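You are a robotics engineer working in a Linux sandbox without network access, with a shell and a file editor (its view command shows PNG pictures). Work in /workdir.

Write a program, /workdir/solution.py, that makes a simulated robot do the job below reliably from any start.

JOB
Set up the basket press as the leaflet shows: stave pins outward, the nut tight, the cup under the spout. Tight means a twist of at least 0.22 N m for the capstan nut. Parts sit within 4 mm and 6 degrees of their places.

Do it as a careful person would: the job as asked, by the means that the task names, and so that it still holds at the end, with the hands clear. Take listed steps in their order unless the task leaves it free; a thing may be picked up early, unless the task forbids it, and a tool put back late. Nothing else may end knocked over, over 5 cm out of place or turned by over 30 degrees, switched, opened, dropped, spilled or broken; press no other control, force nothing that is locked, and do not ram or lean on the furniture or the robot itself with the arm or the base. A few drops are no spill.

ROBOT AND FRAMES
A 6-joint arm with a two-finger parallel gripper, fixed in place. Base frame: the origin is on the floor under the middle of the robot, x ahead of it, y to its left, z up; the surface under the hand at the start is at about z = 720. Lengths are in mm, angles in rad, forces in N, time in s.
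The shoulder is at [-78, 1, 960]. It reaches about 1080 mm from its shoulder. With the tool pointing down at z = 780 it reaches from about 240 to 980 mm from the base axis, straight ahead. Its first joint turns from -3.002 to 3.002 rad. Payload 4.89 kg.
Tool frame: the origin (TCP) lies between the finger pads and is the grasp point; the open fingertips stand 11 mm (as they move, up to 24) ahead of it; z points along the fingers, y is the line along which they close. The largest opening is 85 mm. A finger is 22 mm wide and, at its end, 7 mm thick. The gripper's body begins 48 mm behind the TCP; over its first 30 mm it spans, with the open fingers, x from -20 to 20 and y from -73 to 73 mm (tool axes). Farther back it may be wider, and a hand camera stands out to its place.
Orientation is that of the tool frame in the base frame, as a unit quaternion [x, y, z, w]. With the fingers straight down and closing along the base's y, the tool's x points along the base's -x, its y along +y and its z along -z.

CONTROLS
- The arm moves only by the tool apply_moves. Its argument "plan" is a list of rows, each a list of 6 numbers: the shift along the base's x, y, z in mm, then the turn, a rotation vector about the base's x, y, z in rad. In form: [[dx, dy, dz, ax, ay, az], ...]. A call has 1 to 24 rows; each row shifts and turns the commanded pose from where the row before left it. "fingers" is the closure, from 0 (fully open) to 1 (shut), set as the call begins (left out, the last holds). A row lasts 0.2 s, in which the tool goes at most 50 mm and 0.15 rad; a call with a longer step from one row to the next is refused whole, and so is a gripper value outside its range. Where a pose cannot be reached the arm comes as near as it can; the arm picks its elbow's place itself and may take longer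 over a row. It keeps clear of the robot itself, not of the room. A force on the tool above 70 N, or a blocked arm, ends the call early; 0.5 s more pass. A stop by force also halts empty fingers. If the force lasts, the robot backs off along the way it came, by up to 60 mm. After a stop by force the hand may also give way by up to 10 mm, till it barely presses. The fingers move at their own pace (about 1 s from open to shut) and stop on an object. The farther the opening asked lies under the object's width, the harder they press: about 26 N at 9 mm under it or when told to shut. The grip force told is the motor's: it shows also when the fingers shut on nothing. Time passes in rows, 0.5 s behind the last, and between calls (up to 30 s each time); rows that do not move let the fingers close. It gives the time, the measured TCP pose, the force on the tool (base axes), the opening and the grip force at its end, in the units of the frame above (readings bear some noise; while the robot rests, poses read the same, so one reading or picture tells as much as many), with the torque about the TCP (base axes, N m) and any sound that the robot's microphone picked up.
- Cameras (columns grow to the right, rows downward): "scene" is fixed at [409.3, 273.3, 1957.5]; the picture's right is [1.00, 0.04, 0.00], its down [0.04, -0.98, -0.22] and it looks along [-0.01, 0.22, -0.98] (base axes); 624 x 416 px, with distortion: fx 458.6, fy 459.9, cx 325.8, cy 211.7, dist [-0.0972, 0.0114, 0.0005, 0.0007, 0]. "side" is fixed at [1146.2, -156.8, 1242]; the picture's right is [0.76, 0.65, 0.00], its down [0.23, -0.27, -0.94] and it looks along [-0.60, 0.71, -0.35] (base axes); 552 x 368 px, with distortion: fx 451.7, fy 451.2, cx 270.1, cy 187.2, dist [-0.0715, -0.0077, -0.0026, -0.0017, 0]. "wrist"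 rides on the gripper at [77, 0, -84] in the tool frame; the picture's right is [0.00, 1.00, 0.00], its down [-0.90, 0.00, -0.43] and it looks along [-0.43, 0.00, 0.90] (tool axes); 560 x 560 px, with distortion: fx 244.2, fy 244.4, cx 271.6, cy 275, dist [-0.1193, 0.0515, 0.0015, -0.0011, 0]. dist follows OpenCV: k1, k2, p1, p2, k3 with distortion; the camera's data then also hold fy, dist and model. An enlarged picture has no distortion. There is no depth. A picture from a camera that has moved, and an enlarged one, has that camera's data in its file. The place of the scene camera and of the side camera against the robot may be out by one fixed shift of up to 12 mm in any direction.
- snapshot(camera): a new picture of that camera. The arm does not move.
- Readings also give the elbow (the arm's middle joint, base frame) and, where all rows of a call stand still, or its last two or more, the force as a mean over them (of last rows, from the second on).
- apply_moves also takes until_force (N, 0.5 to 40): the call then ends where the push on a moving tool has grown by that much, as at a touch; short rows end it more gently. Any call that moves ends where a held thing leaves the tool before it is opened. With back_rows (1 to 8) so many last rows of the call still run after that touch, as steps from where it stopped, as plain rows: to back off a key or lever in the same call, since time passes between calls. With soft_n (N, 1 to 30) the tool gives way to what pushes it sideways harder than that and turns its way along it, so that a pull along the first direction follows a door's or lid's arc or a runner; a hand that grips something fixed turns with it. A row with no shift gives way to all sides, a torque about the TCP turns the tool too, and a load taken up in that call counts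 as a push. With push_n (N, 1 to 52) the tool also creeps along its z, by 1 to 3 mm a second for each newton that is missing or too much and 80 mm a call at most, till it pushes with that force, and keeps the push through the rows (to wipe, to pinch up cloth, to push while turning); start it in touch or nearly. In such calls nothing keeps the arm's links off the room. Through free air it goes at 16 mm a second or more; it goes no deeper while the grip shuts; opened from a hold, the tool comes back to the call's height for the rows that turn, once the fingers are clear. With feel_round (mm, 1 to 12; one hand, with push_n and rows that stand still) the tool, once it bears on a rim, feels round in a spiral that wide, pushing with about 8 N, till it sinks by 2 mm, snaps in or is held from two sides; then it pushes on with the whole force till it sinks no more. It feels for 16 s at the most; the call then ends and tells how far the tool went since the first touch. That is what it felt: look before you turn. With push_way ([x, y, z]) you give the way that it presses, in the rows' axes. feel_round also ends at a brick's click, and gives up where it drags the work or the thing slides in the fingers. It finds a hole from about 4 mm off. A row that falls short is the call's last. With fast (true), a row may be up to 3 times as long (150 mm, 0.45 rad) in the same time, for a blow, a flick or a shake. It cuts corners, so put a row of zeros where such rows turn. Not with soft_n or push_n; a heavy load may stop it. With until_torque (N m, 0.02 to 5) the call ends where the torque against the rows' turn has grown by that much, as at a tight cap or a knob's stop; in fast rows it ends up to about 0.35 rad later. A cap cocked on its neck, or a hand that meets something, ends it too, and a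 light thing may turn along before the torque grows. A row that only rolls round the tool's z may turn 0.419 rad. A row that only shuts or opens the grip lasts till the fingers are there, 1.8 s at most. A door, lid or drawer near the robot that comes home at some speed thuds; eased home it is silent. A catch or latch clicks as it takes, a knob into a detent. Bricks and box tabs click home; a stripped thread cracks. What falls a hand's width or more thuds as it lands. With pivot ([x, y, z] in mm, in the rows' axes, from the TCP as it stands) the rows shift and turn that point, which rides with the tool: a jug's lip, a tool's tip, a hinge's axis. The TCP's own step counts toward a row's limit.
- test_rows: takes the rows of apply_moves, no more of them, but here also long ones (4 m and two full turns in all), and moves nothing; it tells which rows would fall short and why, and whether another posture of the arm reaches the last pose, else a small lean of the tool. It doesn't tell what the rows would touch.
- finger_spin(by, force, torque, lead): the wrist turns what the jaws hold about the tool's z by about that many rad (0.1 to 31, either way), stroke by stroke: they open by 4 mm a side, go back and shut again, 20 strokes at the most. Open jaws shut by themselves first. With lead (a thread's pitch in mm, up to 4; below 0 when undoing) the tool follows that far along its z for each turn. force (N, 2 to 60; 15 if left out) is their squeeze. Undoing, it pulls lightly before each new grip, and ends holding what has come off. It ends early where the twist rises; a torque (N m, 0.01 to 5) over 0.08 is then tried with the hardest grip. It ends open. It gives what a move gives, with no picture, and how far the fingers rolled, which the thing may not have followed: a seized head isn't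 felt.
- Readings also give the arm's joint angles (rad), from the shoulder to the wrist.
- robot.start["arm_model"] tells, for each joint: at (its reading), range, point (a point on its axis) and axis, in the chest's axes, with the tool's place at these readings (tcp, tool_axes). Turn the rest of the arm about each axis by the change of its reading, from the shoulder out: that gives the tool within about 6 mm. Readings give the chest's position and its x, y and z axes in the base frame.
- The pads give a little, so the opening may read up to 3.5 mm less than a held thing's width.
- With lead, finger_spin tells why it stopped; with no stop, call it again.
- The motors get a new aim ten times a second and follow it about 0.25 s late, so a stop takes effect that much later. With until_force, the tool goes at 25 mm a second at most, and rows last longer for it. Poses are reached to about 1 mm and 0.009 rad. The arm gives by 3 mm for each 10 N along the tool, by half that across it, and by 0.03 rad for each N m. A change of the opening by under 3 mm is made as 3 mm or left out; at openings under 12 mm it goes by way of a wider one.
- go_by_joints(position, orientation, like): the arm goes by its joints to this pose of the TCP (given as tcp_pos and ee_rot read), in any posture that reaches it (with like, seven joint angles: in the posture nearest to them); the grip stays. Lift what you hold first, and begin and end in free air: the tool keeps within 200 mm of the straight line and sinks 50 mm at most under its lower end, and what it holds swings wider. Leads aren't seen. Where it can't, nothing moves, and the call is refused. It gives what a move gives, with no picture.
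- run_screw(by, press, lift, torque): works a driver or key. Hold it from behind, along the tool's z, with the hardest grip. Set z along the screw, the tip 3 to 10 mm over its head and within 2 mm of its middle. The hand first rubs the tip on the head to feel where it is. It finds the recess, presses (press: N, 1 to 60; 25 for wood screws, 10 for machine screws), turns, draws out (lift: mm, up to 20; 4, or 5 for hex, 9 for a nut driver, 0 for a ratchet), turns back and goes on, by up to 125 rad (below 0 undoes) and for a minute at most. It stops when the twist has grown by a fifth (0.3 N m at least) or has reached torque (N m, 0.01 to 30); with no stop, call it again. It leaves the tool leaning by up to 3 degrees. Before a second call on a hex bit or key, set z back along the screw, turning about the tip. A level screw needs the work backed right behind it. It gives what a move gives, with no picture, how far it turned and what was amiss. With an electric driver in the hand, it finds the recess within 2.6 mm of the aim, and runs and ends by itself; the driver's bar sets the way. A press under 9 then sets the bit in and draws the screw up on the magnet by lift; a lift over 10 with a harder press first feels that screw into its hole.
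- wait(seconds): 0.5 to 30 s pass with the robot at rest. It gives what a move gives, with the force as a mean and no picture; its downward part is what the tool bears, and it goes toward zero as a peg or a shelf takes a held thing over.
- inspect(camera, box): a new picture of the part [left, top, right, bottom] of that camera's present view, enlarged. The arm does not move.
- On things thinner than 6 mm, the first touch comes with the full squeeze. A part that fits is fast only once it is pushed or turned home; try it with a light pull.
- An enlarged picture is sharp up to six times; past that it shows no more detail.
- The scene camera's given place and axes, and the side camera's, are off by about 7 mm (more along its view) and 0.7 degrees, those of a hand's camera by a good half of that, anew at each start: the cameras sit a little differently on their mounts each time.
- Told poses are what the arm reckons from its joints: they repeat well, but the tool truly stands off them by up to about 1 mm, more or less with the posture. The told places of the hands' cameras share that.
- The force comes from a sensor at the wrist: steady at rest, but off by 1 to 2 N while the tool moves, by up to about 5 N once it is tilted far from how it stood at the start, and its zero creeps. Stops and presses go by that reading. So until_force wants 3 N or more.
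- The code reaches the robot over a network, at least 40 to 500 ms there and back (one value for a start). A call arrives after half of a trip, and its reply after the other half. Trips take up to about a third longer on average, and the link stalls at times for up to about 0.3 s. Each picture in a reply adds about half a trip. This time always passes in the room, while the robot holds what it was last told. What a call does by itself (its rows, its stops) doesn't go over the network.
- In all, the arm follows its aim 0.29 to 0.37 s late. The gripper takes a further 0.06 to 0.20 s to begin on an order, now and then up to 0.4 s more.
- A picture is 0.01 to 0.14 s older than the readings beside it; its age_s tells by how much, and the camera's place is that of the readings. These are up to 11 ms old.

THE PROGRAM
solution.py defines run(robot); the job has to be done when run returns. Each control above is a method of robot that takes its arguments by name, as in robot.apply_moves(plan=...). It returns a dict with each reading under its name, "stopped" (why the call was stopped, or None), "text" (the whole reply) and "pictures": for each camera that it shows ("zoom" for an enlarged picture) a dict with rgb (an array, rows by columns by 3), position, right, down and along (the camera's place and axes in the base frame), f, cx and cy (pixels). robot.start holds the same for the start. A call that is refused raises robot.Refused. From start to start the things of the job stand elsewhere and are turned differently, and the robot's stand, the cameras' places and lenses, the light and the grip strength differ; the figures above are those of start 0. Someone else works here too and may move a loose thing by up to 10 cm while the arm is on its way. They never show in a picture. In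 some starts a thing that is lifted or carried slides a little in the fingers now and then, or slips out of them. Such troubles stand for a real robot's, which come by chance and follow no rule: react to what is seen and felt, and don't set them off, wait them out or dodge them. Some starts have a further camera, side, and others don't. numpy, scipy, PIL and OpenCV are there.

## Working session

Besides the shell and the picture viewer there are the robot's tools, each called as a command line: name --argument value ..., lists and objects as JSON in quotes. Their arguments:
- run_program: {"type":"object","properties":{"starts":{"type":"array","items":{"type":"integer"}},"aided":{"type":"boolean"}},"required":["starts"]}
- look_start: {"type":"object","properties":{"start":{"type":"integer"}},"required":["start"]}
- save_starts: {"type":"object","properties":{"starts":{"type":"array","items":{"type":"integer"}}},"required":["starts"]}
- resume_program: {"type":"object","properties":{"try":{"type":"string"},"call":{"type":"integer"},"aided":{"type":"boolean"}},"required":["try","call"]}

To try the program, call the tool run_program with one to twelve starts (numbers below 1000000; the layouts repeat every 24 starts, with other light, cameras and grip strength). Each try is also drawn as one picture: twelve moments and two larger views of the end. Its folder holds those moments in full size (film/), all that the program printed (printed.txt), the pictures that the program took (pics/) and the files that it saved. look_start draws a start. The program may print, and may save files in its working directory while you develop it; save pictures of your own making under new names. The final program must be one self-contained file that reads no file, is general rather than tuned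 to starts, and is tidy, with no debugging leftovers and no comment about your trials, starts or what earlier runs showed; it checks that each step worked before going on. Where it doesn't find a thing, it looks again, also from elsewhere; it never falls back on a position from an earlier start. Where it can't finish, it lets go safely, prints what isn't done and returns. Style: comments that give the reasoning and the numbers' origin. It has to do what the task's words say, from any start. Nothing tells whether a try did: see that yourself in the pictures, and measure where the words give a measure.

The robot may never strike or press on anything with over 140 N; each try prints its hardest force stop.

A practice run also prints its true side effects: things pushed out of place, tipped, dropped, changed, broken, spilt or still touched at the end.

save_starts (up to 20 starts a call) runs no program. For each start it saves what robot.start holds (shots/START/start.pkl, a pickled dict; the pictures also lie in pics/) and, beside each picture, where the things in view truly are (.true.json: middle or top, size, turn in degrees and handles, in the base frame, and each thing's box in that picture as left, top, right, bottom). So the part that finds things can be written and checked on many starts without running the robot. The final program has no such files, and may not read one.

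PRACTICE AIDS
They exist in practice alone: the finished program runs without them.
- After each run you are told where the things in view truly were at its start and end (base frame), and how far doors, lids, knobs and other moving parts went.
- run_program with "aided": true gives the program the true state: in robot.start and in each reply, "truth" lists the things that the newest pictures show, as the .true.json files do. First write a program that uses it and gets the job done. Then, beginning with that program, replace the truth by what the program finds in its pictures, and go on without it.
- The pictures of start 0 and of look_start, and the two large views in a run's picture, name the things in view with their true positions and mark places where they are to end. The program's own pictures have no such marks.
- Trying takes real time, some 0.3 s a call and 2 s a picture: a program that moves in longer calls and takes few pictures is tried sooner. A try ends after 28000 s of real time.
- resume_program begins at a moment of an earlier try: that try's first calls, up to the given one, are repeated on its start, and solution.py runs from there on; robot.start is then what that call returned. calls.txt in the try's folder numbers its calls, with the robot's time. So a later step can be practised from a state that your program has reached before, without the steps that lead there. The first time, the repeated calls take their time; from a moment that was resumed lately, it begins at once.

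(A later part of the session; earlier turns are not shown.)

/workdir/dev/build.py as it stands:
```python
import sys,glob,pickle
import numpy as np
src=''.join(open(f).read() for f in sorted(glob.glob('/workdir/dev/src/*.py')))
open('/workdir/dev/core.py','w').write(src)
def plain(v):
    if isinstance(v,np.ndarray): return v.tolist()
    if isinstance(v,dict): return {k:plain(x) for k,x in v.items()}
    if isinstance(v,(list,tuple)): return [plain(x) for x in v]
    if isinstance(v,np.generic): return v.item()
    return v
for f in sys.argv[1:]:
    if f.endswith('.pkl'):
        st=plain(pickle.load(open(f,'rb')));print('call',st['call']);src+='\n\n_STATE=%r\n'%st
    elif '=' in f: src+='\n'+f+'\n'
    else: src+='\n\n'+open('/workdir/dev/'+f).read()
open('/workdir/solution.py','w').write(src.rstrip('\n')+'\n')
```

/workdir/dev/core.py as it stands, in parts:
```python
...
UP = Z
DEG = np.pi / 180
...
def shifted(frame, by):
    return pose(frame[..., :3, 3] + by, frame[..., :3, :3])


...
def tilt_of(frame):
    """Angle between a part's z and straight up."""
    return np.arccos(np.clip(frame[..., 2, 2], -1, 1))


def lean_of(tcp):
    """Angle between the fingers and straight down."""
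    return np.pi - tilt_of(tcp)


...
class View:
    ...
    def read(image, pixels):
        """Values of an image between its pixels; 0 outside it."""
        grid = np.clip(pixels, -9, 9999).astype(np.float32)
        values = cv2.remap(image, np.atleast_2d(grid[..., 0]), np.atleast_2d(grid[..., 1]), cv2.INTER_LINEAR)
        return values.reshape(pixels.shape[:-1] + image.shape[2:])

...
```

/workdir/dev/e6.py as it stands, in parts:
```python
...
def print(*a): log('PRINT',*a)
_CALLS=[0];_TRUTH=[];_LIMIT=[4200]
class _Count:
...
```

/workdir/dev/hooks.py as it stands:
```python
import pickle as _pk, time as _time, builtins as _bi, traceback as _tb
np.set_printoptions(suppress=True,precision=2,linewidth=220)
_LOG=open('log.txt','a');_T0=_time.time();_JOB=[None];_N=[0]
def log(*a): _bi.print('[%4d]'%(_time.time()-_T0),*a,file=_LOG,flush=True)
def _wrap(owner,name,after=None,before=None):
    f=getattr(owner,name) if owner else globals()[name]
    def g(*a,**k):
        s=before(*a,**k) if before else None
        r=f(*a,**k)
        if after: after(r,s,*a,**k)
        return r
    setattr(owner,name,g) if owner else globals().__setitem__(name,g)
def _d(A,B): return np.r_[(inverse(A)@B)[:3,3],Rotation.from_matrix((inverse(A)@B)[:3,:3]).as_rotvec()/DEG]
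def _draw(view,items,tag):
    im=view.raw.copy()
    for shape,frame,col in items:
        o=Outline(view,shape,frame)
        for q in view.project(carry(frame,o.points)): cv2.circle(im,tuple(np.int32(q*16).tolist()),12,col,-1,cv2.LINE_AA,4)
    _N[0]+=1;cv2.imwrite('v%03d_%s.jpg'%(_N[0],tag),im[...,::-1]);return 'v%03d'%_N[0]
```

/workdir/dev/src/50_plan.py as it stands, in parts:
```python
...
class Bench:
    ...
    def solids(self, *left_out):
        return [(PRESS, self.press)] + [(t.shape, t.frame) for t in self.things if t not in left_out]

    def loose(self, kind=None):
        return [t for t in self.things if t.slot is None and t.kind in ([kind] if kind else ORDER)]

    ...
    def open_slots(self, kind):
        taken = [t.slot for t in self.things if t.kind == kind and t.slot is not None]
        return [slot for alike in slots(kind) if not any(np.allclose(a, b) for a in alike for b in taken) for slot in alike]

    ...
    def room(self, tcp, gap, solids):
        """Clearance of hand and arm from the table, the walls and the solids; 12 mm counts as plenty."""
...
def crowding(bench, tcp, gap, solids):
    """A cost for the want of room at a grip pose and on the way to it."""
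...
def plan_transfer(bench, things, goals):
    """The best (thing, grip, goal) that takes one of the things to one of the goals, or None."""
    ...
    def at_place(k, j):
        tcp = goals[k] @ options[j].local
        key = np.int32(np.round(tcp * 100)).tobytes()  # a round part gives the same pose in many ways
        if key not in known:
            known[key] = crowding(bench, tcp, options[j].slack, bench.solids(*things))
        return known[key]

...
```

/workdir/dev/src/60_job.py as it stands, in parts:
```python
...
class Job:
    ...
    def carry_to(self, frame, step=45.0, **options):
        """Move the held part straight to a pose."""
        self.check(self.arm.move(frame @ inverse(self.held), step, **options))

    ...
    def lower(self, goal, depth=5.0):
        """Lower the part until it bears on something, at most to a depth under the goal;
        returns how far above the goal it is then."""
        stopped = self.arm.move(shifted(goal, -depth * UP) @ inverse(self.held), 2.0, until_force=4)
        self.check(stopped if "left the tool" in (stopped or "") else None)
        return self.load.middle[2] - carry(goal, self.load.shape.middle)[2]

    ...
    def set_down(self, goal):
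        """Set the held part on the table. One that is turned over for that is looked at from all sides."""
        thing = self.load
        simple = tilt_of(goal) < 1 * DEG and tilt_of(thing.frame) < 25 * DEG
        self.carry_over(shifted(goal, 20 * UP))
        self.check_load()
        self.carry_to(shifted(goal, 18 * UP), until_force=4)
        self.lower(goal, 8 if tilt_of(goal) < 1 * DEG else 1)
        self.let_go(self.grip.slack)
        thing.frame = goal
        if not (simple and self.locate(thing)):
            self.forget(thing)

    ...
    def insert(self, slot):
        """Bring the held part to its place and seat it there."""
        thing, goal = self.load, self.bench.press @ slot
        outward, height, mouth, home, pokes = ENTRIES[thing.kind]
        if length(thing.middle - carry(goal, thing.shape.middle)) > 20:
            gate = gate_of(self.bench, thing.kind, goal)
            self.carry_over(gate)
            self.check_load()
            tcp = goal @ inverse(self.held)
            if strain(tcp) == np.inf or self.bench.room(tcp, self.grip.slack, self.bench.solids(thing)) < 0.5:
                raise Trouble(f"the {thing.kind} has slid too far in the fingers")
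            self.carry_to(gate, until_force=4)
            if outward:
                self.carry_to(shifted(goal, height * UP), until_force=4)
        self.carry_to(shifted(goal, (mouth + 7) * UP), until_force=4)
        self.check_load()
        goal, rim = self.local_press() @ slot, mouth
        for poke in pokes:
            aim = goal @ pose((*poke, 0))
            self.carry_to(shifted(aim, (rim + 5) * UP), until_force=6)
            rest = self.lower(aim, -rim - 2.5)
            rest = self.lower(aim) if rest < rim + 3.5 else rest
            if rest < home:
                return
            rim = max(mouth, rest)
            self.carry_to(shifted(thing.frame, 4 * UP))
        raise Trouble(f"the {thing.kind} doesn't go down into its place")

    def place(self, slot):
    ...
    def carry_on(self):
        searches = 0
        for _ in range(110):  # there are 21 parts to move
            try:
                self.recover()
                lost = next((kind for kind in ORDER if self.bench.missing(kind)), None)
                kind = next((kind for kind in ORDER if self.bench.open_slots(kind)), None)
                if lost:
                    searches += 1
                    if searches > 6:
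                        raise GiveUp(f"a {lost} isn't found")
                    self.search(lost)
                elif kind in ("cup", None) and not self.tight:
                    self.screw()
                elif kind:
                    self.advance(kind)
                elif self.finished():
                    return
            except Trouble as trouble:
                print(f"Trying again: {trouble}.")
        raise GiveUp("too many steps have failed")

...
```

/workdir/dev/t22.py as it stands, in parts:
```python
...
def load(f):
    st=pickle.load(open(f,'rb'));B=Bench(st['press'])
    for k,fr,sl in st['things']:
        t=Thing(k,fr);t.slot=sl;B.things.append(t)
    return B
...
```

```bash
cd /workdir/runs/019_start7; ls pics | grep "^1[3-6][0-9]_zoom.png" | tr '\n' ' '; python3 -c "
import cv2,glob,numpy as np
f=sorted(glob.glob('pics/1[3-6][0-9]_zoom.png'))
f=f[2:10];print(f)
ims=[cv2.resize(cv2.imread(x),(380,380)) for x in f]
cv2.imwrite('/tmp/a.png',np.vstack([np.hstack(ims[:4]),np.hstack(ims[4:])]))"
```

```text
131_zoom.png 135_zoom.png 136_zoom.png 144_zoom.png 146_zoom.png 152_zoom.png 158_zoom.png 160_zoom.png 162_zoom.png 164_zoom.png 167_zoom.png 169_zoom.png ['pics/136_zoom.png', 'pics/144_zoom.png', 'pics/146_zoom.png', 'pics/152_zoom.png', 'pics/158_zoom.png', 'pics/160_zoom.png', 'pics/162_zoom.png', 'pics/164_zoom.png']
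```

View /tmp/a.png

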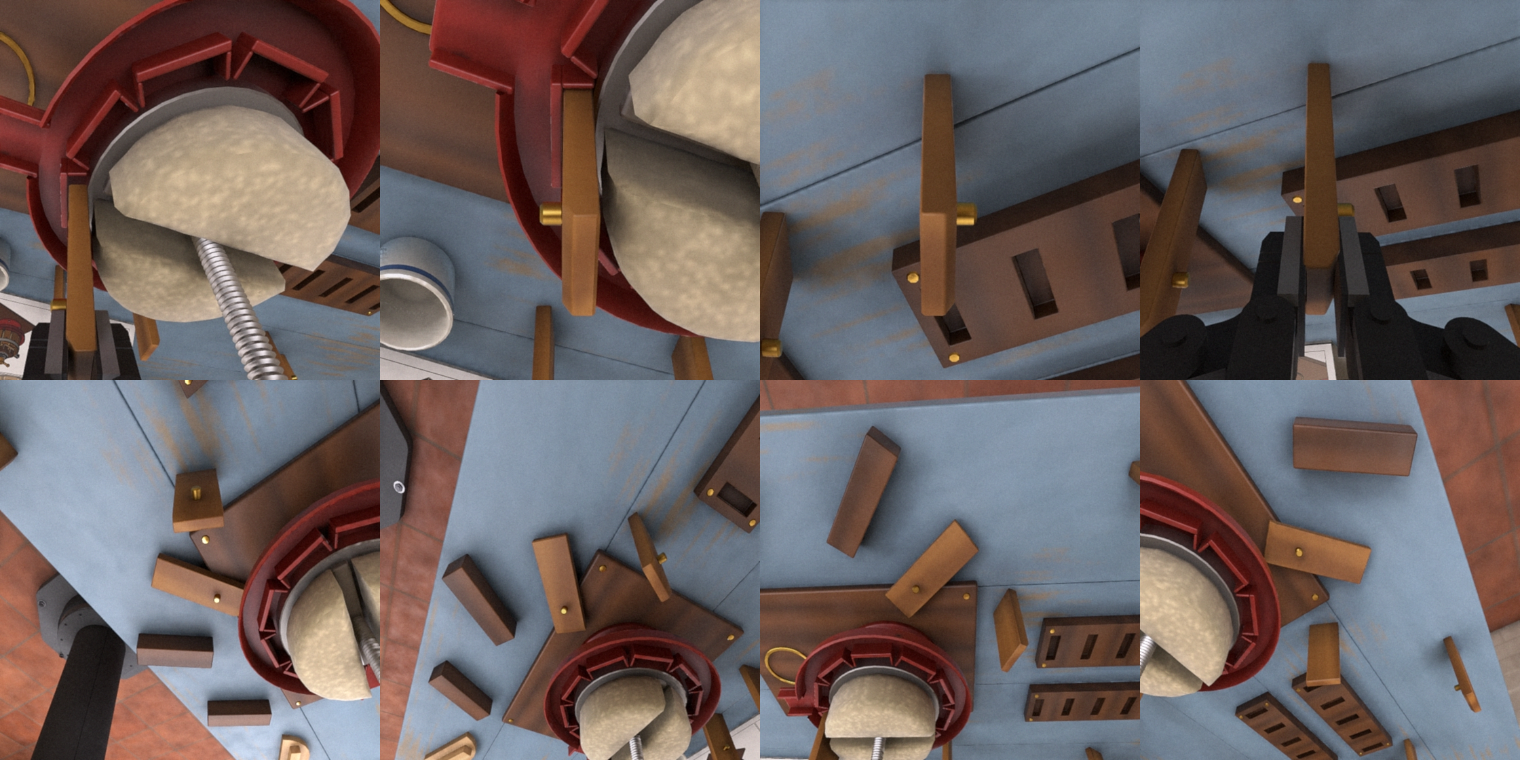

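```bash
cd /workdir/runs/019_start7; python3 -c "
import cv2,glob,numpy as np
f=sorted(glob.glob('pics/1[7-9][0-9]_zoom.png'))
f=f[1:4];print(f)
ims=[cv2.resize(cv2.imread(x),(500,500)) for x in f]
cv2.imwrite('/tmp/a.png',np.hstack(ims))"
```

```text
['pics/178_zoom.png', 'pics/182_zoom.png', 'pics/185_zoom.png']
```

View /tmp/a.png

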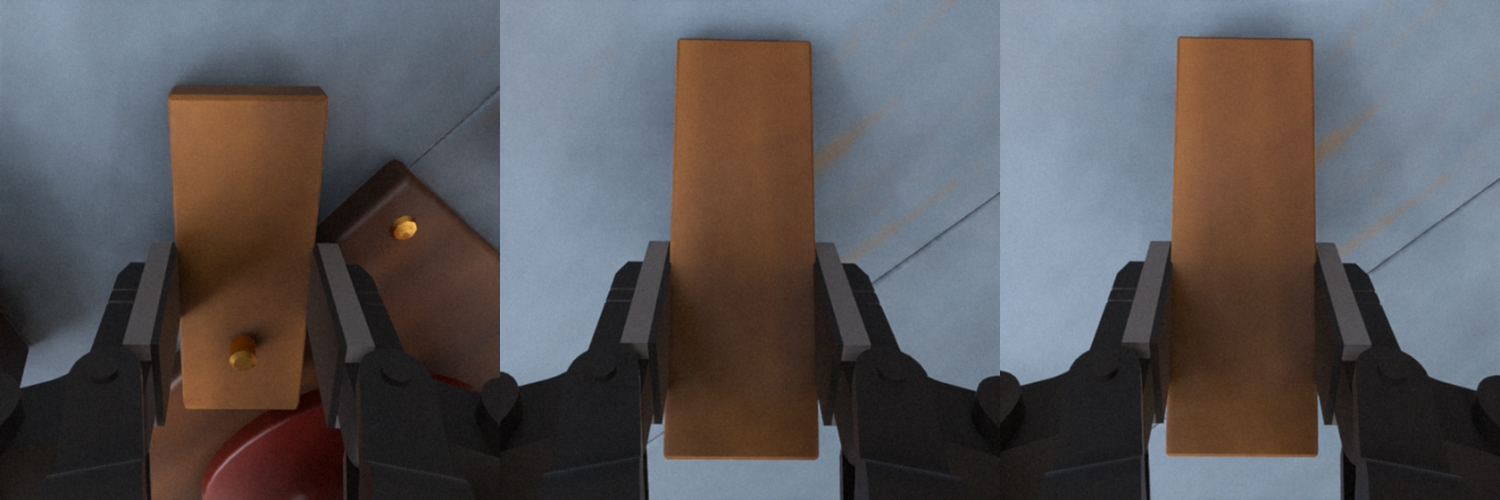

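```bash
cd /workdir/dev; python3 - <<'EOF'
import re
def sub(f,a,b):
    s=open(f).read();assert s.count(a)==1,(f,a,s.count(a));open(f,'w').write(s.replace(a,b))
P='src/50_plan.py';J='src/60_job.py'
sub(P,"""            known[key] = crowding(bench, tcp, options[j].slack, bench.solids(*things))
""","""            # The fingers go in shut. Should they nudge a neighbour as they open, that is towards its own place.
            known[key] = crowding(bench, tcp, options[j].width, bench.solids(*things))
""")
sub(J,"self.bench.room(tcp, self.grip.slack, self.bench.solids(thing)) < 0.5:","self.bench.room(tcp, self.grip.width, self.bench.solids(thing)) < 1:")
sub(J,"""        self.carry_to(shifted(goal, 18 * UP), until_force=4)
        self.lower(goal, 8 if tilt_of(goal) < 1 * DEG else 1)
""","""        self.lower(goal, -18)  # a part that has swung in the fingers may touch down as early as this
        self.lower(goal, 8 if tilt_of(goal) < 1 * DEG else 1)
""")
sub(J,"""        searches = 0
        for _ in range(110):  # there are 21 parts to move
            try:
""","""        searches, most, idle = 0, 0, 0
        while idle < 20:  # a fallen part takes up to four steps: out of the press, on its side, upright, into place
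            seated = sum(t.slot is not None for t in self.bench.things)
            most, idle = max(most, seated), 0 if seated > most else idle + 1
            try:
""")
EOF
python3 build.py hooks.py e6.py; cat > t23.py <<'EOF'
from t22 import *
for f,kind in (('../runs/019_start3/state_0076_bag.pkl','bag'),('../runs/019_start1/state_0511_block.pkl','block')):
    B=load(f);P=B.press;t0=time.time()
    r=plan_transfer(B,B.loose(kind),[P@s for s in B.open_slots(kind)])
    tcp=r[2]@r[1].local
    print(kind,r[1].local[:3,3],lean_of(tcp)/DEG,B.room(tcp,r[1].width,B.solids(r[0])),B.room(tcp,r[1].slack,B.solids(r[0])),time.time()-t0)
import glob
for s in range(24):
    st=pickle.load(open('../shots/%d/start.pkl'%s,'rb'))
    print(s,st['chest position'],np.round(st['tcp_pos']),end=' | ')
EOF
python3 t23.py
```

```text
bag [-22.97  33.1   43.07] 15.000000021309877 3.114035251476416 1.2080645350100667 1.5939626693725586
block [-29.84   0.    31.99] 7.500000000532772 3.3398829841922364 0.9862681295356488 3.432927131652832
0 [-0.0, -0.1, 960.0] [ -69.  556. 1114.] | 1 [-0.1, 0.1, 960.2] [-138.  454. 1162.] | 2 [0.1, -0.0, 960.0] [ 499.   36. 1122.] | 3 [0.0, 0.0, 960.1] [ 567. -256. 1145.] | 4 [0.0, -0.1, 960.0] [-154.  447. 1160.] | 5 [-0.0, -0.0, 960.0] [ 575.  237. 1090.] | 6 [0.1, -0.0, 959.9] [ 456. -278. 1126.] | 7 [0.0, 0.2, 960.1] [ 328. -282. 1097.] | 8 [-0.0, -0.0, 959.9] [ 555.  202. 1112.] | 9 [0.1, -0.0, 959.9] [ 580.  189. 1146.] | 10 [0.1, -0.1, 959.8] [ 469.  380. 1111.] | 11 [0.1, -0.1, 959.8] [ 532. -166. 1104.] | 12 [0.1, -0.0, 960.0] [ 560.   -3. 1095.] | 13 [-0.1, -0.1, 959.9] [ 392. -360. 1077.] | 14 [0.1, -0.0, 960.1] [ 317.  435. 1172.] | 15 [-0.1, 0.0, 960.0] [ 136. -507. 1071.] | 16 [0.1, 0.0, 959.9] [ 552.   98. 1159.] | 17 [-0.1, -0.1, 960.0] [ 391.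  330. 1085.] | 18 [-0.1, -0.0, 960.0] [ 303.  400. 1124.] | 19 [0.2, 0.0, 960.1] [ 514.  314. 1165.] | 20 [-0.1, -0.1, 960.0] [ 532.  176. 1103.] | 21 [0.1, 0.0, 959.9] [  79.  588. 1117.] | 22 [-0.0, -0.0, 960.1] [ 455. -368. 1082.] | 23 [-0.1, 0.1, 960.2] [ 337.  387. 1128.] | 
```

```bash
cd /workdir/dev; sed -i 's/while idle < 20:/while idle < 30:/' src/60_job.py; sed -i 's/_LIMIT=\[4200\]/_LIMIT=[5400]/' e6.py; python3 build.py hooks.py e6.py; python3 lint.py core.py | grep -v "unused local"
```

```text
unused globals ['ALONG_X', 'NUT_ARM']
no attr self.__dict__ 513
unused methods []
long lines [1010, 1042, 1065, 1073, 1218, 1247, 1251, 1435, 1463, 1468, 1581, 1584, 1624, 1689, 1851, 1854, 2050, 2091]
```

run_program --starts '[1,3,6,8,9,10,11,12,13,14,15,16]'

```text
start 1: the program ran to its end; ended at 1531 s after 792 calls; force stops 0; side effects: none; picture: runs/020_start1/film.png
truly, at the start (base frame, mm): press stave middle [89.0, 603.0, 769.0], turned -135.0 degrees; press stave middle [-210.0, 740.0, 769.0], turned -179.0 degrees; press stave middle [336.0, 867.0, 769.0], turned -129.0 degrees; press stave middle [-48.0, 587.0, 769.0], turned -82.0 degrees; press stave middle [225.0, 501.0, 769.0], turned -5.0 degrees; press stave middle [-162.0, 879.0, 769.0], turned -11.0 degrees; press stave middle [-202.0, 675.0, 769.0], turned -44.0 degrees; press stave middle [142.0, 896.0, 769.0], turned -141.0 degrees; press stave middle [183.0, 629.0, 769.0], turned -4.0 degrees; press stave middle [474.0, 877.0, 769.0], turned -179.0 degrees; steel hoop middle [740.0, 730.0, 729.0], turned 178.0 degrees; pulp bag middle [181.0, 716.0, 745.0], turned -92.0 degrees; half plate middle [568.0, 544.0, 734.0], turned 166.0 degrees; pressing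 block middle [54.0, 513.0, 735.0], turned -113.0 degrees; pulp bag middle [239.0, 564.0, 745.0], turned 170.0 degrees; half plate middle [776.0, 574.0, 734.0], turned -7.0 degrees
truly, at the end (base frame, mm): press stave middle [289.0, 653.0, 841.0], turned 144.0 degrees; press stave middle [263.0, 689.0, 841.0], turned 108.0 degrees; press stave middle [288.0, 767.0, 841.0], turned 36.0 degrees; press stave middle [372.0, 767.0, 841.0], turned -36.0 degrees; press stave middle [397.0, 688.0, 841.0], turned -108.0 degrees; press stave middle [397.0, 731.0, 841.0], turned -73.0 degrees; press stave middle [330.0, 639.0, 841.0], turned -180.0 degrees; press stave middle [371.0, 653.0, 841.0], turned -144.0 degrees; press stave middle [330.0, 780.0, 841.0], turned 0.0 degrees; press stave middle [263.0, 731.0, 841.0], turned 72.0 degrees; steel hoop middle [331.0, 709.0, 873.0], turned 0.0 degrees; pulp bag middle [330.0, 677.0, 835.0], turned 180.0 degrees; half plate middle [330.0, 676.0, 874.0], turned -180.0 degrees; pressing block middle [307.0, 710.0, 903.0], turned -179.0 degrees; pulp bag middle [331.0, 743.0, 835.0], turned 2.0 degrees; half plate middle [329.0, 744.0, 874.0], turned 0.0 degrees

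start 3: the program ran to its end; ended at 1684 s after 802 calls; force stops 0; side effects: none; picture: runs/020_start3/film.png
truly, at the start (base frame, mm): press stave middle [438.0, 362.0, 769.0], turned -51.0 degrees; press stave middle [514.0, 41.0, 769.0], turned -39.0 degrees; press stave middle [570.0, 169.0, 769.0], turned 147.0 degrees; press stave middle [726.0, 229.0, 769.0], turned -57.0 degrees; press stave middle [824.0, 251.0, 769.0], turned -25.0 degrees; press stave middle [612.0, 136.0, 769.0], turned 160.0 degrees; press stave middle [629.0, 505.0, 769.0], turned 146.0 degrees; press stave middle [810.0, 339.0, 769.0], turned 159.0 degrees; press stave middle [394.0, 422.0, 769.0], turned 30.0 degrees; press stave middle [748.0, 299.0, 769.0], turned -100.0 degrees; steel hoop middle [1036.0, -90.0, 729.0], turned 126.0 degrees; pulp bag middle [411.0, 262.0, 745.0], turned 65.0 degrees; half plate middle [814.0, -173.0, 734.0], turned -39.0 degrees; pressing block middle [584.0, 44.0, 735.0], turned -47.0 degrees; pulp bag middle [501.0, 148.0, 745.0], turned -54.0 degrees; half plate middle [953.0, -297.0, 734.0], turned -69.0 degrees
truly, at the end (base frame, mm): press stave middle [722.0, 42.0, 841.0], turned 135.0 degrees; press stave middle [820.0, 142.0, 841.0], turned -45.0 degrees; press stave middle [739.0, 155.0, 841.0], turned 27.0 degrees; press stave middle [834.0, 60.0, 841.0], turned -117.0 degrees; press stave middle [840.0, 103.0, 841.0], turned -81.0 degrees; press stave middle [759.0, 22.0, 841.0], turned 171.0 degrees; press stave middle [701.0, 81.0, 841.0], turned 99.0 degrees; press stave middle [709.0, 124.0, 841.0], turned 63.0 degrees; press stave middle [782.0, 162.0, 841.0], turned -9.0 degrees; press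 stave middle [803.0, 29.0, 841.0], turned -153.0 degrees; steel hoop middle [770.0, 93.0, 873.0], turned 135.0 degrees; pulp bag middle [793.0, 116.0, 835.0], turned -44.0 degrees; half plate middle [794.0, 116.0, 874.0], turned -45.0 degrees; pressing block middle [787.0, 76.0, 903.0], turned -45.0 degrees; pulp bag middle [748.0, 69.0, 835.0], turned 133.0 degrees; half plate middle [748.0, 68.0, 874.0], turned 134.0 degrees

start 6: the program ran to its end; ended at 1542 s after 796 calls; force stops 0; side effects: none; picture: runs/020_start6/film.png
truly, at the start (base frame, mm): press stave middle [495.0, 447.0, 769.0], turned 101.0 degrees; press stave middle [547.0, 163.0, 769.0], turned 126.0 degrees; press stave middle [707.0, 183.0, 769.0], turned 2.0 degrees; press stave middle [604.0, -175.0, 769.0], turned 176.0 degrees; press stave middle [798.0, 119.0, 769.0], turned -140.0 degrees; press stave middle [405.0, 443.0, 769.0], turned 41.0 degrees; press stave middle [345.0, 78.0, 769.0], turned 11.0 degrees; press stave middle [795.0, 33.0, 769.0], turned 157.0 degrees; press stave middle [614.0, 134.0, 769.0], turned 17.0 degrees; press stave middle [523.0, 496.0, 769.0], turned 144.0 degrees; steel hoop middle [980.0, -205.0, 729.0], turned -87.0 degrees; pulp bag middle [289.0, 242.0, 745.0], turned -61.0 degrees; half plate middle [735.0, -323.0, 734.0], turned -43.0 degrees; pressing block middle [510.0, -95.0, 735.0], turned -72.0 degrees; pulp bag middle [426.0, 28.0, 745.0], turned 78.0 degrees; half plate middle [883.0, -368.0, 734.0], turned 121.0 degrees
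truly, at the end (base frame, mm): press stave middle [676.0, 55.0, 841.0], turned -9.0 degrees; press stave middle [602.0, 18.0, 841.0], turned 63.0 degrees; press stave middle [614.0, -64.0, 841.0], turned 135.0 degrees; press stave middle [696.0, -77.0, 841.0], turned -153.0 degrees; press stave middle [715.0, 36.0, 841.0], turned -45.0 degrees; press stave middle [734.0, -3.0, 841.0], turned -81.0 degrees; press stave middle [595.0, -26.0, 841.0], turned 99.0 degrees; press stave middle [653.0, -84.0, 841.0], turned 171.0 degrees; press stave middle [633.0, 49.0, 841.0], turned 27.0 degrees; press stave middle [727.0, -46.0, 841.0], turned -117.0 degrees; steel hoop middle [664.0, -14.0, 873.0], turned 135.0 degrees; pulp bag middle [688.0, 9.0, 835.0], turned -44.0 degrees; half plate middle [642.0, -38.0, 874.0], turned 135.0 degrees; pressing block middle [680.0, -29.0, 903.0], turned -44.0 degrees; pulp bag middle [641.0, -38.0, 835.0], turned 134.0 degrees; half plate middle [687.0, 10.0, 874.0], turned -45.0 degrees

start 8: the program ran to its end; ended at 1674 s after 899 calls; force stops 0; side effects: none; picture: runs/020_start8/film.png
truly, at the start (base frame, mm): press stave middle [699.0, -52.0, 769.0], turned 125.0 degrees; press stave middle [706.0, -212.0, 769.0], turned -72.0 degrees; press stave middle [658.0, -204.0, 769.0], turned -76.0 degrees; press stave middle [419.0, -1.0, 769.0], turned -12.0 degrees; press stave middle [361.0, 31.0, 769.0], turned -2.0 degrees; press stave middle [854.0, 10.0, 769.0], turned -166.0 degrees; press stave middle [507.0, -183.0, 769.0], turned 154.0 degrees; press stave middle [562.0, -193.0, 769.0], turned 152.0 degrees; press stave middle [367.0, 108.0, 769.0], turned -130.0 degrees; press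 stave middle [717.0, -326.0, 769.0], turned -26.0 degrees; steel hoop middle [651.0, -681.0, 729.0], turned 92.0 degrees; pulp bag middle [549.0, 212.0, 745.0], turned -26.0 degrees; half plate middle [451.0, -627.0, 734.0], turned 142.0 degrees; pressing block middle [396.0, -469.0, 735.0], turned -83.0 degrees; pulp bag middle [388.0, -154.0, 745.0], turned 104.0 degrees; half plate middle [467.0, -837.0, 734.0], turned 47.0 degrees
truly, at the end (base frame, mm): press stave middle [538.0, -397.0, 841.0], turned 162.0 degrees; press stave middle [489.0, -330.0, 841.0], turned 90.0 degrees; press stave middle [582.0, -263.0, 841.0], turned -18.0 degrees; press stave middle [618.0, -371.0, 841.0], turned -126.0 degrees; press stave middle [503.0, -371.0, 841.0], turned 126.0 degrees; press stave middle [503.0, -289.0, 841.0], turned 54.0 degrees; press stave middle [581.0, -397.0, 841.0], turned -162.0 degrees; press stave middle [630.0, -330.0, 841.0], turned -90.0 degrees; press stave middle [617.0, -288.0, 841.0], turned -54.0 degrees; press stave middle [538.0, -263.0, 841.0], turned 18.0 degrees; steel hoop middle [561.0, -330.0, 873.0], turned -90.0 degrees; pulp bag middle [593.0, -330.0, 835.0], turned -89.0 degrees; half plate middle [593.0, -330.0, 874.0], turned -90.0 degrees; pressing block middle [561.0, -309.0, 903.0], turned 92.0 degrees; pulp bag middle [528.0, -330.0, 835.0], turned 90.0 degrees; half plate middle [527.0, -331.0, 874.0], turned 90.0 degrees

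start 9: the program ran to its end; ended at 1916 s after 791 calls; force stops 0; side effects: none; picture: runs/020_start9/film.png
truly, at the start (base frame, mm): press stave middle [491.0, 295.0, 769.0], turned 48.0 degrees; press stave middle [554.0, 421.0, 769.0], turned -63.0 degrees; press stave middle [341.0, 622.0, 769.0], turned -15.0 degrees; press stave middle [729.0, 321.0, 769.0], turned 94.0 degrees; press stave middle [249.0, 339.0, 769.0], turned -101.0 degrees; press stave middle [388.0, 449.0, 769.0], turned 120.0 degrees; press stave middle [256.0, 252.0, 769.0], turned 71.0 degrees; press stave middle [296.0, 223.0, 769.0], turned 135.0 degrees; press stave middle [240.0, 454.0, 769.0], turned -176.0 degrees; press stave middle [516.0, 487.0, 769.0], turned 171.0 degrees; steel hoop middle [948.0, 32.0, 729.0], turned 60.0 degrees; pulp bag middle [130.0, 414.0, 745.0], turned 136.0 degrees; half plate middle [630.0, -84.0, 734.0], turned 132.0 degrees; pressing block middle [404.0, 113.0, 735.0], turned -118.0 degrees; pulp bag middle [366.0, 279.0, 745.0], turned 101.0 degrees; half plate middle [886.0, -204.0, 734.0], turned -84.0 degrees
truly, at the end (base frame, mm): press stave middle [491.0, 295.0, 769.0], turned 48.0 degrees; press stave middle [554.0, 421.0, 769.0], turned -63.0 degrees; press stave middle [341.0, 622.0, 769.0], turned -15.0 degrees; press stave middle [729.0, 321.0, 769.0], turned 94.0 degrees; press stave middle [249.0, 339.0, 769.0], turned -101.0 degrees; press stave middle [388.0, 449.0, 769.0], turned 120.0 degrees; press stave middle [256.0, 252.0, 769.0], turned 71.0 degrees; press stave middle [296.0, 223.0, 769.0], turned 135.0 degrees; press stave middle [240.0, 454.0, 769.0], turned -176.0 degrees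; press stave middle [516.0, 487.0, 769.0], turned 171.0 degrees; steel hoop middle [948.0, 32.0, 729.0], turned 60.0 degrees; pulp bag middle [90.0, 399.0, 744.0], turned 174.0 degrees; half plate middle [630.0, -84.0, 734.0], turned 132.0 degrees; pressing block middle [404.0, 113.0, 735.0], turned -118.0 degrees; pulp bag middle [366.0, 279.0, 745.0], turned 101.0 degrees; half plate middle [886.0, -204.0, 734.0], turned -84.0 degrees

start 10: the program ran to its end; ended at 2548 s after 1159 calls; force stops 0; side effects: none; picture: runs/020_start10/film.png
truly, at the start (base frame, mm): press stave middle [804.0, 393.0, 769.0], turned -6.0 degrees; press stave middle [698.0, 520.0, 769.0], turned -17.0 degrees; press stave middle [408.0, 385.0, 769.0], turned 133.0 degrees; press stave middle [654.0, 243.0, 769.0], turned 168.0 degrees; press stave middle [349.0, 375.0, 769.0], turned 31.0 degrees; press stave middle [515.0, 600.0, 769.0], turned 126.0 degrees; press stave middle [786.0, 328.0, 769.0], turned 171.0 degrees; press stave middle [590.0, 232.0, 769.0], turned 112.0 degrees; press stave middle [867.0, 254.0, 769.0], turned -86.0 degrees; press stave middle [550.0, 208.0, 769.0], turned -39.0 degrees; steel hoop middle [1092.0, -138.0, 729.0], turned -21.0 degrees; pulp bag middle [440.0, 296.0, 745.0], turned 60.0 degrees; half plate middle [956.0, 4.0, 734.0], turned 56.0 degrees; pressing block middle [601.0, 71.0, 735.0], turned 4.0 degrees; pulp bag middle [512.0, 168.0, 745.0], turned -45.0 degrees; half plate middle [971.0, -264.0, 734.0], turned 112.0 degrees
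truly, at the end (base frame, mm): press stave middle [841.0, 174.0, 841.0], turned -81.0 degrees; press stave middle [821.0, 212.0, 841.0], turned -45.0 degrees; press stave middle [782.0, 232.0, 841.0], turned -9.0 degrees; press stave middle [802.0, 100.0, 841.0], turned -153.0 degrees; press stave middle [702.0, 151.0, 841.0], turned 99.0 degrees; press stave middle [721.0, 113.0, 841.0], turned 135.0 degrees; press stave middle [738.0, 226.0, 841.0], turned 27.0 degrees; press stave middle [833.0, 130.0, 841.0], turned -117.0 degrees; press stave middle [760.0, 93.0, 841.0], turned 171.0 degrees; press stave middle [708.0, 195.0, 841.0], turned 63.0 degrees; steel hoop middle [772.0, 163.0, 873.0], turned 135.0 degrees; pulp bag middle [748.0, 139.0, 835.0], turned 135.0 degrees; half plate middle [748.0, 139.0, 874.0], turned 135.0 degrees; pressing block middle [787.0, 149.0, 903.0], turned -42.0 degrees; pulp bag middle [795.0, 186.0, 835.0], turned -44.0 degrees; half plate middle [793.0, 186.0, 874.0], turned -45.0 degrees

start 11: the program did not end by itself; ended at 70 s after 52 calls; force stops 0; side effects: none; picture: runs/020_start11/film.png
truly, at the start (base frame, mm): press stave middle [348.0, 628.0, 769.0], turned -46.0 degrees; press stave middle [736.0, 358.0, 769.0], turned 166.0 degrees; press stave middle [381.0, 491.0, 769.0], turned -163.0 degrees; press stave middle [666.0, 397.0, 769.0], turned -48.0 degrees; press stave middle [603.0, 347.0, 769.0], turned 3.0 degrees; press stave middle [556.0, 290.0, 769.0], turned 55.0 degrees; press stave middle [225.0, 383.0, 769.0], turned -172.0 degrees; press stave middle [520.0, 86.0, 769.0], turned -13.0 degrees; press stave middle [596.0, 591.0, 769.0], turned -47.0 degrees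; press stave middle [528.0, 652.0, 769.0], turned -39.0 degrees; steel hoop middle [1023.0, -143.0, 729.0], turned 135.0 degrees; pulp bag middle [307.0, 359.0, 745.0], turned -145.0 degrees; half plate middle [739.0, -78.0, 734.0], turned -50.0 degrees; pressing block middle [446.0, 168.0, 735.0], turned 78.0 degrees; pulp bag middle [481.0, 250.0, 745.0], turned 135.0 degrees; half plate middle [841.0, -192.0, 734.0], turned 83.0 degrees
truly, at the end (base frame, mm): press stave middle [348.0, 628.0, 769.0], turned -46.0 degrees; press stave middle [736.0, 358.0, 769.0], turned 166.0 degrees; press stave middle [381.0, 491.0, 769.0], turned -163.0 degrees; press stave middle [666.0, 397.0, 769.0], turned -48.0 degrees; press stave middle [603.0, 347.0, 769.0], turned 3.0 degrees; press stave middle [556.0, 290.0, 769.0], turned 55.0 degrees; press stave middle [225.0, 383.0, 769.0], turned -172.0 degrees; press stave middle [520.0, 86.0, 769.0], turned -13.0 degrees; press stave middle [596.0, 591.0, 769.0], turned -47.0 degrees; press stave middle [528.0, 652.0, 769.0], turned -39.0 degrees; steel hoop middle [1023.0, -143.0, 729.0], turned 135.0 degrees; pulp bag middle [307.0, 359.0, 745.0], turned -145.0 degrees; half plate middle [739.0, -78.0, 734.0], turned -50.0 degrees; pressing block middle [446.0, 168.0, 735.0], turned 78.0 degrees; pulp bag middle [481.0, 250.0, 745.0], turned 135.0 degrees; half plate middle [841.0, -192.0, 734.0], turned 83.0 degrees

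start 12: the program ran to its end; ended at 1884 s after 942 calls; force stops 1, the hardest at 83 N; side effects: bp hoop is still touched; picture: runs/020_start12/film.png
truly, at the start (base frame, mm): press stave middle [470.0, 77.0, 769.0], turned -165.0 degrees; press stave middle [392.0, 446.0, 769.0], turned -94.0 degrees; press stave middle [677.0, 427.0, 769.0], turned -126.0 degrees; press stave middle [357.0, 280.0, 769.0], turned -1.0 degrees; press stave middle [437.0, 626.0, 769.0], turned 120.0 degrees; press stave middle [496.0, 428.0, 769.0], turned -44.0 degrees; press stave middle [468.0, 529.0, 769.0], turned -150.0 degrees; press stave middle [333.0, 527.0, 769.0], turned 77.0 degrees; press stave middle [753.0, 328.0, 769.0], turned 159.0 degrees; press stave middle [400.0, 581.0, 769.0], turned -32.0 degrees; steel hoop middle [1075.0, -103.0, 729.0], turned -139.0 degrees; pulp bag middle [304.0, 388.0, 745.0], turned -124.0 degrees; half plate middle [960.0, 92.0, 734.0], turned -67.0 degrees; pressing block middle [440.0, 254.0, 735.0], turned 168.0 degrees; pulp bag middle [529.0, 202.0, 745.0], turned -143.0 degrees; half plate middle [873.0, -252.0, 734.0], turned 52.0 degrees
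truly, at the end (base frame, mm): press stave middle [769.0, 174.0, 841.0], turned -81.0 degrees; press stave middle [763.0, 131.0, 841.0], turned -117.0 degrees; press stave middle [732.0, 100.0, 841.0], turned -153.0 degrees; press stave middle [689.0, 93.0, 841.0], turned 171.0 degrees; press stave middle [652.0, 113.0, 841.0], turned 135.0 degrees; press stave middle [752.0, 214.0, 841.0], turned -45.0 degrees; press stave middle [630.0, 152.0, 841.0], turned 99.0 degrees; press stave middle [710.0, 230.0, 841.0], turned -9.0 degrees; press stave middle [668.0, 225.0, 841.0], turned 27.0 degrees; press stave middle [637.0, 194.0, 841.0], turned 63.0 degrees; steel hoop middle [660.0, 198.0, 857.0], turned 127.0 degrees; pulp bag middle [723.0, 186.0, 835.0], turned -44.0 degrees; half plate middle [845.0, 195.0, 734.0], turned -45.0 degrees; pressing block middle [440.0, 254.0, 735.0], turned 168.0 degrees; pulp bag middle [677.0, 140.0, 835.0], turned 136.0 degrees; half plate middle [873.0, -252.0, 734.0], turned 52.0 degrees
solution.py:1035: RuntimeWarning: divide by zero encountered in divide
  x, y = (along[..., k] - seen[..., k] / seen[..., 2] * along[..., 2] for k in (0, 1))
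solution.py:1015: RuntimeWarning: divide by zero encountered in divide
  pixels = (seen[..., :2] / seen[..., 2:] * np.float32(view.focal) + np.float32(view.centre - 0.5)) / self.SHRINK
solution.py:1037: RuntimeWarning: invalid value encountered in subtract
  support = (values[..., 1] * (y * y - x * x) - values[..., 2] * 2 * x * y) / (np.hypot(x, y) + 0.05)
solution.py:1037: RuntimeWarning: invalid value encountered in multiply
  support = (values[..., 1] * (y * y - x * x) - values[..., 2] * 2 * x * y) / (np.hypot(x, y) + 0.05)

start 13: the program ran to its end; ended at 1827 s after 811 calls; force stops 0; side effects: none; picture: runs/020_start13/film.png
truly, at the start (base frame, mm): press stave middle [425.0, -52.0, 769.0], turned 118.0 degrees; press stave middle [589.0, 129.0, 769.0], turned -149.0 degrees; press stave middle [874.0, -60.0, 769.0], turned -21.0 degrees; press stave middle [416.0, -364.0, 769.0], turned 119.0 degrees; press stave middle [536.0, -40.0, 769.0], turned 175.0 degrees; press stave middle [625.0, -201.0, 769.0], turned 124.0 degrees; press stave middle [447.0, 149.0, 769.0], turned -21.0 degrees; press stave middle [474.0, -63.0, 769.0], turned 176.0 degrees; press stave middle [784.0, 157.0, 769.0], turned -17.0 degrees; press stave middle [772.0, -322.0, 769.0], turned 124.0 degrees; steel hoop middle [601.0, -819.0, 729.0], turned -67.0 degrees; pulp bag middle [486.0, 46.0, 745.0], turned 171.0 degrees; half plate middle [486.0, -618.0, 734.0], turned -124.0 degrees; pressing block middle [432.0, -252.0, 735.0], turned -1.0 degrees; pulp bag middle [475.0, -148.0, 745.0], turned -16.0 degrees; half plate middle [435.0, -783.0, 734.0], turned 103.0 degrees
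truly, at the end (base frame, mm): press stave middle [588.0, -263.0, 841.0], turned 18.0 degrees; press stave middle [632.0, -397.0, 841.0], turned -162.0 degrees; press stave middle [631.0, -263.0, 841.0], turned -18.0 degrees; press stave middle [667.0, -371.0, 841.0], turned -126.0 degrees; press stave middle [553.0, -371.0, 841.0], turned 126.0 degrees; press stave middle [553.0, -288.0, 841.0], turned 54.0 degrees; press stave middle [539.0, -330.0, 841.0], turned 89.0 degrees; press stave middle [680.0, -330.0, 841.0], turned -90.0 degrees; press stave middle [589.0, -398.0, 841.0], turned 162.0 degrees; press stave middle [667.0, -289.0, 841.0], turned -54.0 degrees; steel hoop middle [609.0, -331.0, 873.0], turned 90.0 degrees; pulp bag middle [577.0, -329.0, 835.0], turned 89.0 degrees; half plate middle [576.0, -330.0, 874.0], turned 90.0 degrees; pressing block middle [608.0, -351.0, 903.0], turned -87.0 degrees; pulp bag middle [643.0, -331.0, 835.0], turned -90.0 degrees; half plate middle [643.0, -329.0, 874.0], turned -90.0 degrees

start 14: the program ran to its end; ended at 1688 s after 860 calls; force stops 0; side effects: none; picture: runs/020_start14/film.png
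truly, at the start (base frame, mm): press stave middle [224.0, 477.0, 769.0], turned 11.0 degrees; press stave middle [338.0, 554.0, 769.0], turned 175.0 degrees; press stave middle [310.0, 385.0, 769.0], turned -128.0 degrees; press stave middle [568.0, 132.0, 769.0], turned 135.0 degrees; press stave middle [797.0, 303.0, 769.0], turned 69.0 degrees; press stave middle [429.0, 678.0, 769.0], turned -9.0 degrees; press stave middle [484.0, 606.0, 769.0], turned 92.0 degrees; press stave middle [265.0, 320.0, 769.0], turned -76.0 degrees; press stave middle [688.0, 389.0, 769.0], turned -39.0 degrees; press stave middle [605.0, 459.0, 769.0], turned -99.0 degrees; steel hoop middle [1020.0, 33.0, 729.0], turned 79.0 degrees; pulp bag middle [150.0, 456.0, 745.0], turned 140.0 degrees; half plate middle [737.0, -63.0, 734.0], turned 119.0 degrees; pressing block middle [472.0, 154.0, 735.0], turned 7.0 degrees; pulp bag middle [378.0, 293.0, 745.0], turned -28.0 degrees; half plate middle [879.0, -179.0, 734.0], turned -123.0 degrees
truly, at the end (base frame, mm): press stave middle [641.0, 303.0, 841.0], turned -10.0 degrees; press stave middle [560.0, 223.0, 841.0], turned 99.0 degrees; press stave middle [618.0, 164.0, 841.0], turned 171.0 degrees; press stave middle [597.0, 296.0, 841.0], turned 27.0 degrees; press stave middle [699.0, 245.0, 841.0], turned -81.0 degrees; press stave middle [580.0, 184.0, 841.0], turned 135.0 degrees; press stave middle [566.0, 266.0, 841.0], turned 63.0 degrees; press stave middle [661.0, 171.0, 841.0], turned -153.0 degrees; press stave middle [679.0, 283.0, 841.0], turned -45.0 degrees; press stave middle [692.0, 201.0, 841.0], turned -117.0 degrees; steel hoop middle [631.0, 235.0, 873.0], turned -45.0 degrees; pulp bag middle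 [654.0, 256.0, 835.0], turned -45.0 degrees; half plate middle [653.0, 256.0, 874.0], turned -45.0 degrees; pressing block middle [614.0, 249.0, 903.0], turned -45.0 degrees; pulp bag middle [608.0, 209.0, 835.0], turned 136.0 degrees; half plate middle [606.0, 210.0, 874.0], turned 135.0 degrees

start 15: the program ran to its end; ended at 2026 s after 1173 calls; force stops 0; side effects: none; picture: runs/020_start15/film.png
truly, at the start (base frame, mm): press stave middle [716.0, 77.0, 769.0], turned -58.0 degrees; press stave middle [853.0, -241.0, 769.0], turned -32.0 degrees; press stave middle [456.0, -137.0, 769.0], turned 76.0 degrees; press stave middle [611.0, -499.0, 769.0], turned 158.0 degrees; press stave middle [581.0, -541.0, 769.0], turned -20.0 degrees; press stave middle [657.0, -249.0, 769.0], turned 163.0 degrees; press stave middle [817.0, -131.0, 769.0], turned 43.0 degrees; press stave middle [679.0, -387.0, 769.0], turned -163.0 degrees; press stave middle [678.0, -459.0, 769.0], turned 53.0 degrees; press stave middle [385.0, -245.0, 769.0], turned 124.0 degrees; steel hoop middle [301.0, -626.0, 729.0], turned -128.0 degrees; pulp bag middle [629.0, -23.0, 745.0], turned -63.0 degrees; half plate middle [208.0, -469.0, 734.0], turned -146.0 degrees; pressing block middle [597.0, -156.0, 735.0], turned -42.0 degrees; pulp bag middle [528.0, -91.0, 745.0], turned 145.0 degrees; half plate middle [50.0, -635.0, 734.0], turned -40.0 degrees
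truly, at the end (base frame, mm): press stave middle [470.0, -312.0, 841.0], turned 9.0 degrees; press stave middle [430.0, -332.0, 841.0], turned 45.0 degrees; press stave middle [411.0, -371.0, 841.0], turned 81.0 degrees; press stave middle [418.0, -414.0, 841.0], turned 116.0 degrees; press stave middle [492.0, -452.0, 841.0], turned -171.0 degrees; press stave middle [513.0, -319.0, 841.0], turned -27.0 degrees; press stave middle [543.0, -349.0, 841.0], turned -62.0 degrees; press stave middle [449.0, -444.0, 841.0], turned 153.0 degrees; press stave middle [551.0, -393.0, 841.0], turned -99.0 degrees; press stave middle [530.0, -432.0, 841.0], turned -136.0 degrees; steel hoop middle [482.0, -380.0, 873.0], turned 45.0 degrees; pulp bag middle [506.0, -404.0, 835.0], turned -135.0 degrees; half plate middle [459.0, -358.0, 874.0], turned 45.0 degrees; pressing block middle [597.0, -156.0, 735.0], turned -42.0 degrees; pulp bag middle [458.0, -360.0, 835.0], turned 44.0 degrees; half plate middle [50.0, -635.0, 734.0], turned -40.0 degrees

start 16: the program ran to its end; ended at 2742 s after 1382 calls; force stops 1, the hardest at 99 N; side effects: none; picture: runs/020_start16/film.png
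truly, at the start (base frame, mm): press stave middle [500.0, 646.0, 769.0], turned -1.0 degrees; press stave middle [452.0, 749.0, 769.0], turned 48.0 degrees; press stave middle [507.0, 395.0, 769.0], turned -28.0 degrees; press stave middle [434.0, 411.0, 769.0], turned 37.0 degrees; press stave middle [731.0, 605.0, 769.0], turned -102.0 degrees; press stave middle [808.0, 520.0, 769.0], turned -53.0 degrees; press stave middle [541.0, 681.0, 769.0], turned -95.0 degrees; press stave middle [611.0, 510.0, 769.0], turned 91.0 degrees; press stave middle [465.0, 469.0, 769.0], turned -138.0 degrees; press stave middle [406.0, 489.0, 769.0], turned 144.0 degrees; steel hoop middle [1108.0, 77.0, 729.0], turned 91.0 degrees; pulp bag middle [292.0, 617.0, 745.0], turned 51.0 degrees; half plate middle [882.0, 25.0, 734.0], turned 169.0 degrees; pressing block middle [678.0, 191.0, 735.0], turned 91.0 degrees; pulp bag middle [573.0, 326.0, 745.0], turned -139.0 degrees; half plate middle [1037.0, -143.0, 734.0], turned 12.0 degrees
truly, at the end (base frame, mm): press stave middle [781.0, 373.0, 841.0], turned -9.0 degrees; press stave middle [721.0, 254.0, 841.0], turned 135.0 degrees; press stave middle [708.0, 336.0, 841.0], turned 63.0 degrees; press stave middle [739.0, 367.0, 841.0], turned 27.0 degrees; press stave middle [760.0, 235.0, 841.0], turned 171.0 degrees; press stave middle [840.0, 315.0, 841.0], turned -81.0 degrees; press stave middle [701.0, 293.0, 841.0], turned 99.0 degrees; press stave middle [821.0, 354.0, 841.0], turned -45.0 degrees; press stave middle [803.0, 241.0, 841.0], turned -153.0 degrees; press stave middle [834.0, 272.0, 841.0], turned -117.0 degrees; steel hoop middle [770.0, 304.0, 873.0], turned -45.0 degrees; pulp bag middle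 [746.0, 281.0, 835.0], turned 133.0 degrees; half plate middle [796.0, 326.0, 874.0], turned -45.0 degrees; pressing block middle [755.0, 320.0, 903.0], turned 135.0 degrees; pulp bag middle [793.0, 328.0, 835.0], turned -44.0 degrees; half plate middle [749.0, 281.0, 874.0], turned 135.0 degrees
```

```bash
cd /workdir/runs; for s in 1 3 6 8 9 10 11 12 13 14 15 16; do echo "$s: $(grep -a -c PRINT 020_start$s/log.txt) troubles; $(tail -1 020_start$s/log.txt | cut -c1-150); $(grep -a 'twist' 020_start$s/log.txt | tail -1)"; done; tail -5 020_start11/log.txt | cut -c1-200; cat 020_start11/printed.txt | tail -5 | cut -c1-300; echo; head -24 020_start9/log.txt | tail -12 | cut -c1-170
```

```text
1: 1 troubles; [1971] DONE; [1896]    twist 0.338 gap 29.6
3: 1 troubles; [2234] DONE; [2151]    twist 0.448 gap 32.0
6: 2 troubles; [1987] DONE; [1906]    twist 0.360 gap 29.6
8: 2 troubles; [2190] DONE; [2109]    twist 0.333 gap 29.9
9: 30 troubles; [1880] GAVE UP too many steps have failed; 
10: 5 troubles; [3013] DONE; [2925]    twist 0.372 gap 32.0
11: 0 troubles; [  16] press [665.07 196.38 720.  ] -0.7868180154178742; 
12: 30 troubles; [2076] GAVE UP too many steps have failed; 
13: 1 troubles; [2255] DONE; [2172]    twist 0.380 gap 29.6
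14: 1 troubles; [2151] DONE; [2067]    twist 0.375 gap 29.7
15: 33 troubles; [2066] GAVE UP too many steps have failed; 
16: 33 troubles; [3179] GAVE UP too many steps have failed; 
[   9]   tray (array([669., 199., 720.]), 0.9408286809921265)
[  13]   tray (array([666., 193., 720.]), 0.9793280363082886)
[  16]   tray (array([660., 193., 720.]), 0.9145147204399109)
[  16]   calib 0.525729771812319 (np.float64(0.7144749190069538), 3134)
[  16] press [665.07 196.38 720.  ] -0.7868180154178742

[ 339]   INSERT [ 0.  0. 90.] 0 call 61
[ 344]      rows t=99 24 None {} -> [-530.5  -110.95  133.2 ] F [0.5 0.4 0.1] T [-0.03, 0.09, -0.04] gap 18.0 stopped in row 8: the held thing left the tool; the commande
[ 344] PRINT Trying again: the bag has left the fingers.
[ 344] REVIEW [-510.02 -104.56  111.79] call 62
[ 382]    seek bag [-508.55 -199.02   24.73] tilt 88 score 0.71 v002
[ 382] STEP bag call 77 t 136.1
[ 383] PICK bag [-508.55 -199.02   24.73] tilt 88 lean 3 pad [ 0.  25.  23.4] w 46.8 62.8 call 77
[ 396]      rows t=155 3 0 {} -> [-510.23 -200.99   44.8 ] F [ 0.14 -0.36  0.76] T [0.03, 0.01, 0.02] gap 50.4 
[ 401] PRINT Trying again: the fingers closed to 50.4 mm on the bag.
[ 401] REVIEW [-508.55 -199.02   24.73] call 85
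[ 438]    seek bag [-507.41 -199.76   26.  ] tilt 82 score 0.66 v003
[ 438] STEP bag call 102 t 199.6
```

```bash
cd /workdir/runs; dmesg 2>/dev/null | tail -5; cat /sys/fs/cgroup/memory.events 2>/dev/null; cat /sys/fs/cgroup/memory.peak /sys/fs/cgroup/memory.max 2>/dev/null; free -m; ls 020_start11; tail -3 020_start11/calls.txt; head -3 020_start1/log.txt | cut -c1-100;  grep -a -m1 "found" 020_start*/log.txt | cut -c1-100
```

```text
               total        used        free      shared  buff/cache   available
Mem:            3984         373        3461          13         390        3611
Swap:              0           0           0
calls.txt
film
film.png
log.txt
pics
printed.txt
solution.py
50 66.9 s inspect
51 69.5 s apply_moves
52 69.6 s inspect
[   1]   tray (array([330., 712., 720.]), 0.9492195248603821)
[   8]   tray (array([327., 706., 720.]), 0.8519953489303589)
[  13]   tray (array([327., 712., 720.]), 0.9410342574119568)
020_start1/log.txt:[ 316] found {} 23
020_start10/log.txt:[ 324] found {} 23
020_start12/log.txt:[ 269] found {} 23
020_start13/log.txt:[ 312] found {} 23
020_start14/log.txt:[ 311] found {} 23
020_start15/log.txt:[ 108] found {} 23
020_start16/log.txt:[ 267] found {} 23
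020_start3/log.txt:[ 323] found {} 23
020_start6/log.txt:[ 319] found {} 23
020_start8/log.txt:[ 314] found {} 23
020_start9/log.txt:[ 306] found {} 23
```

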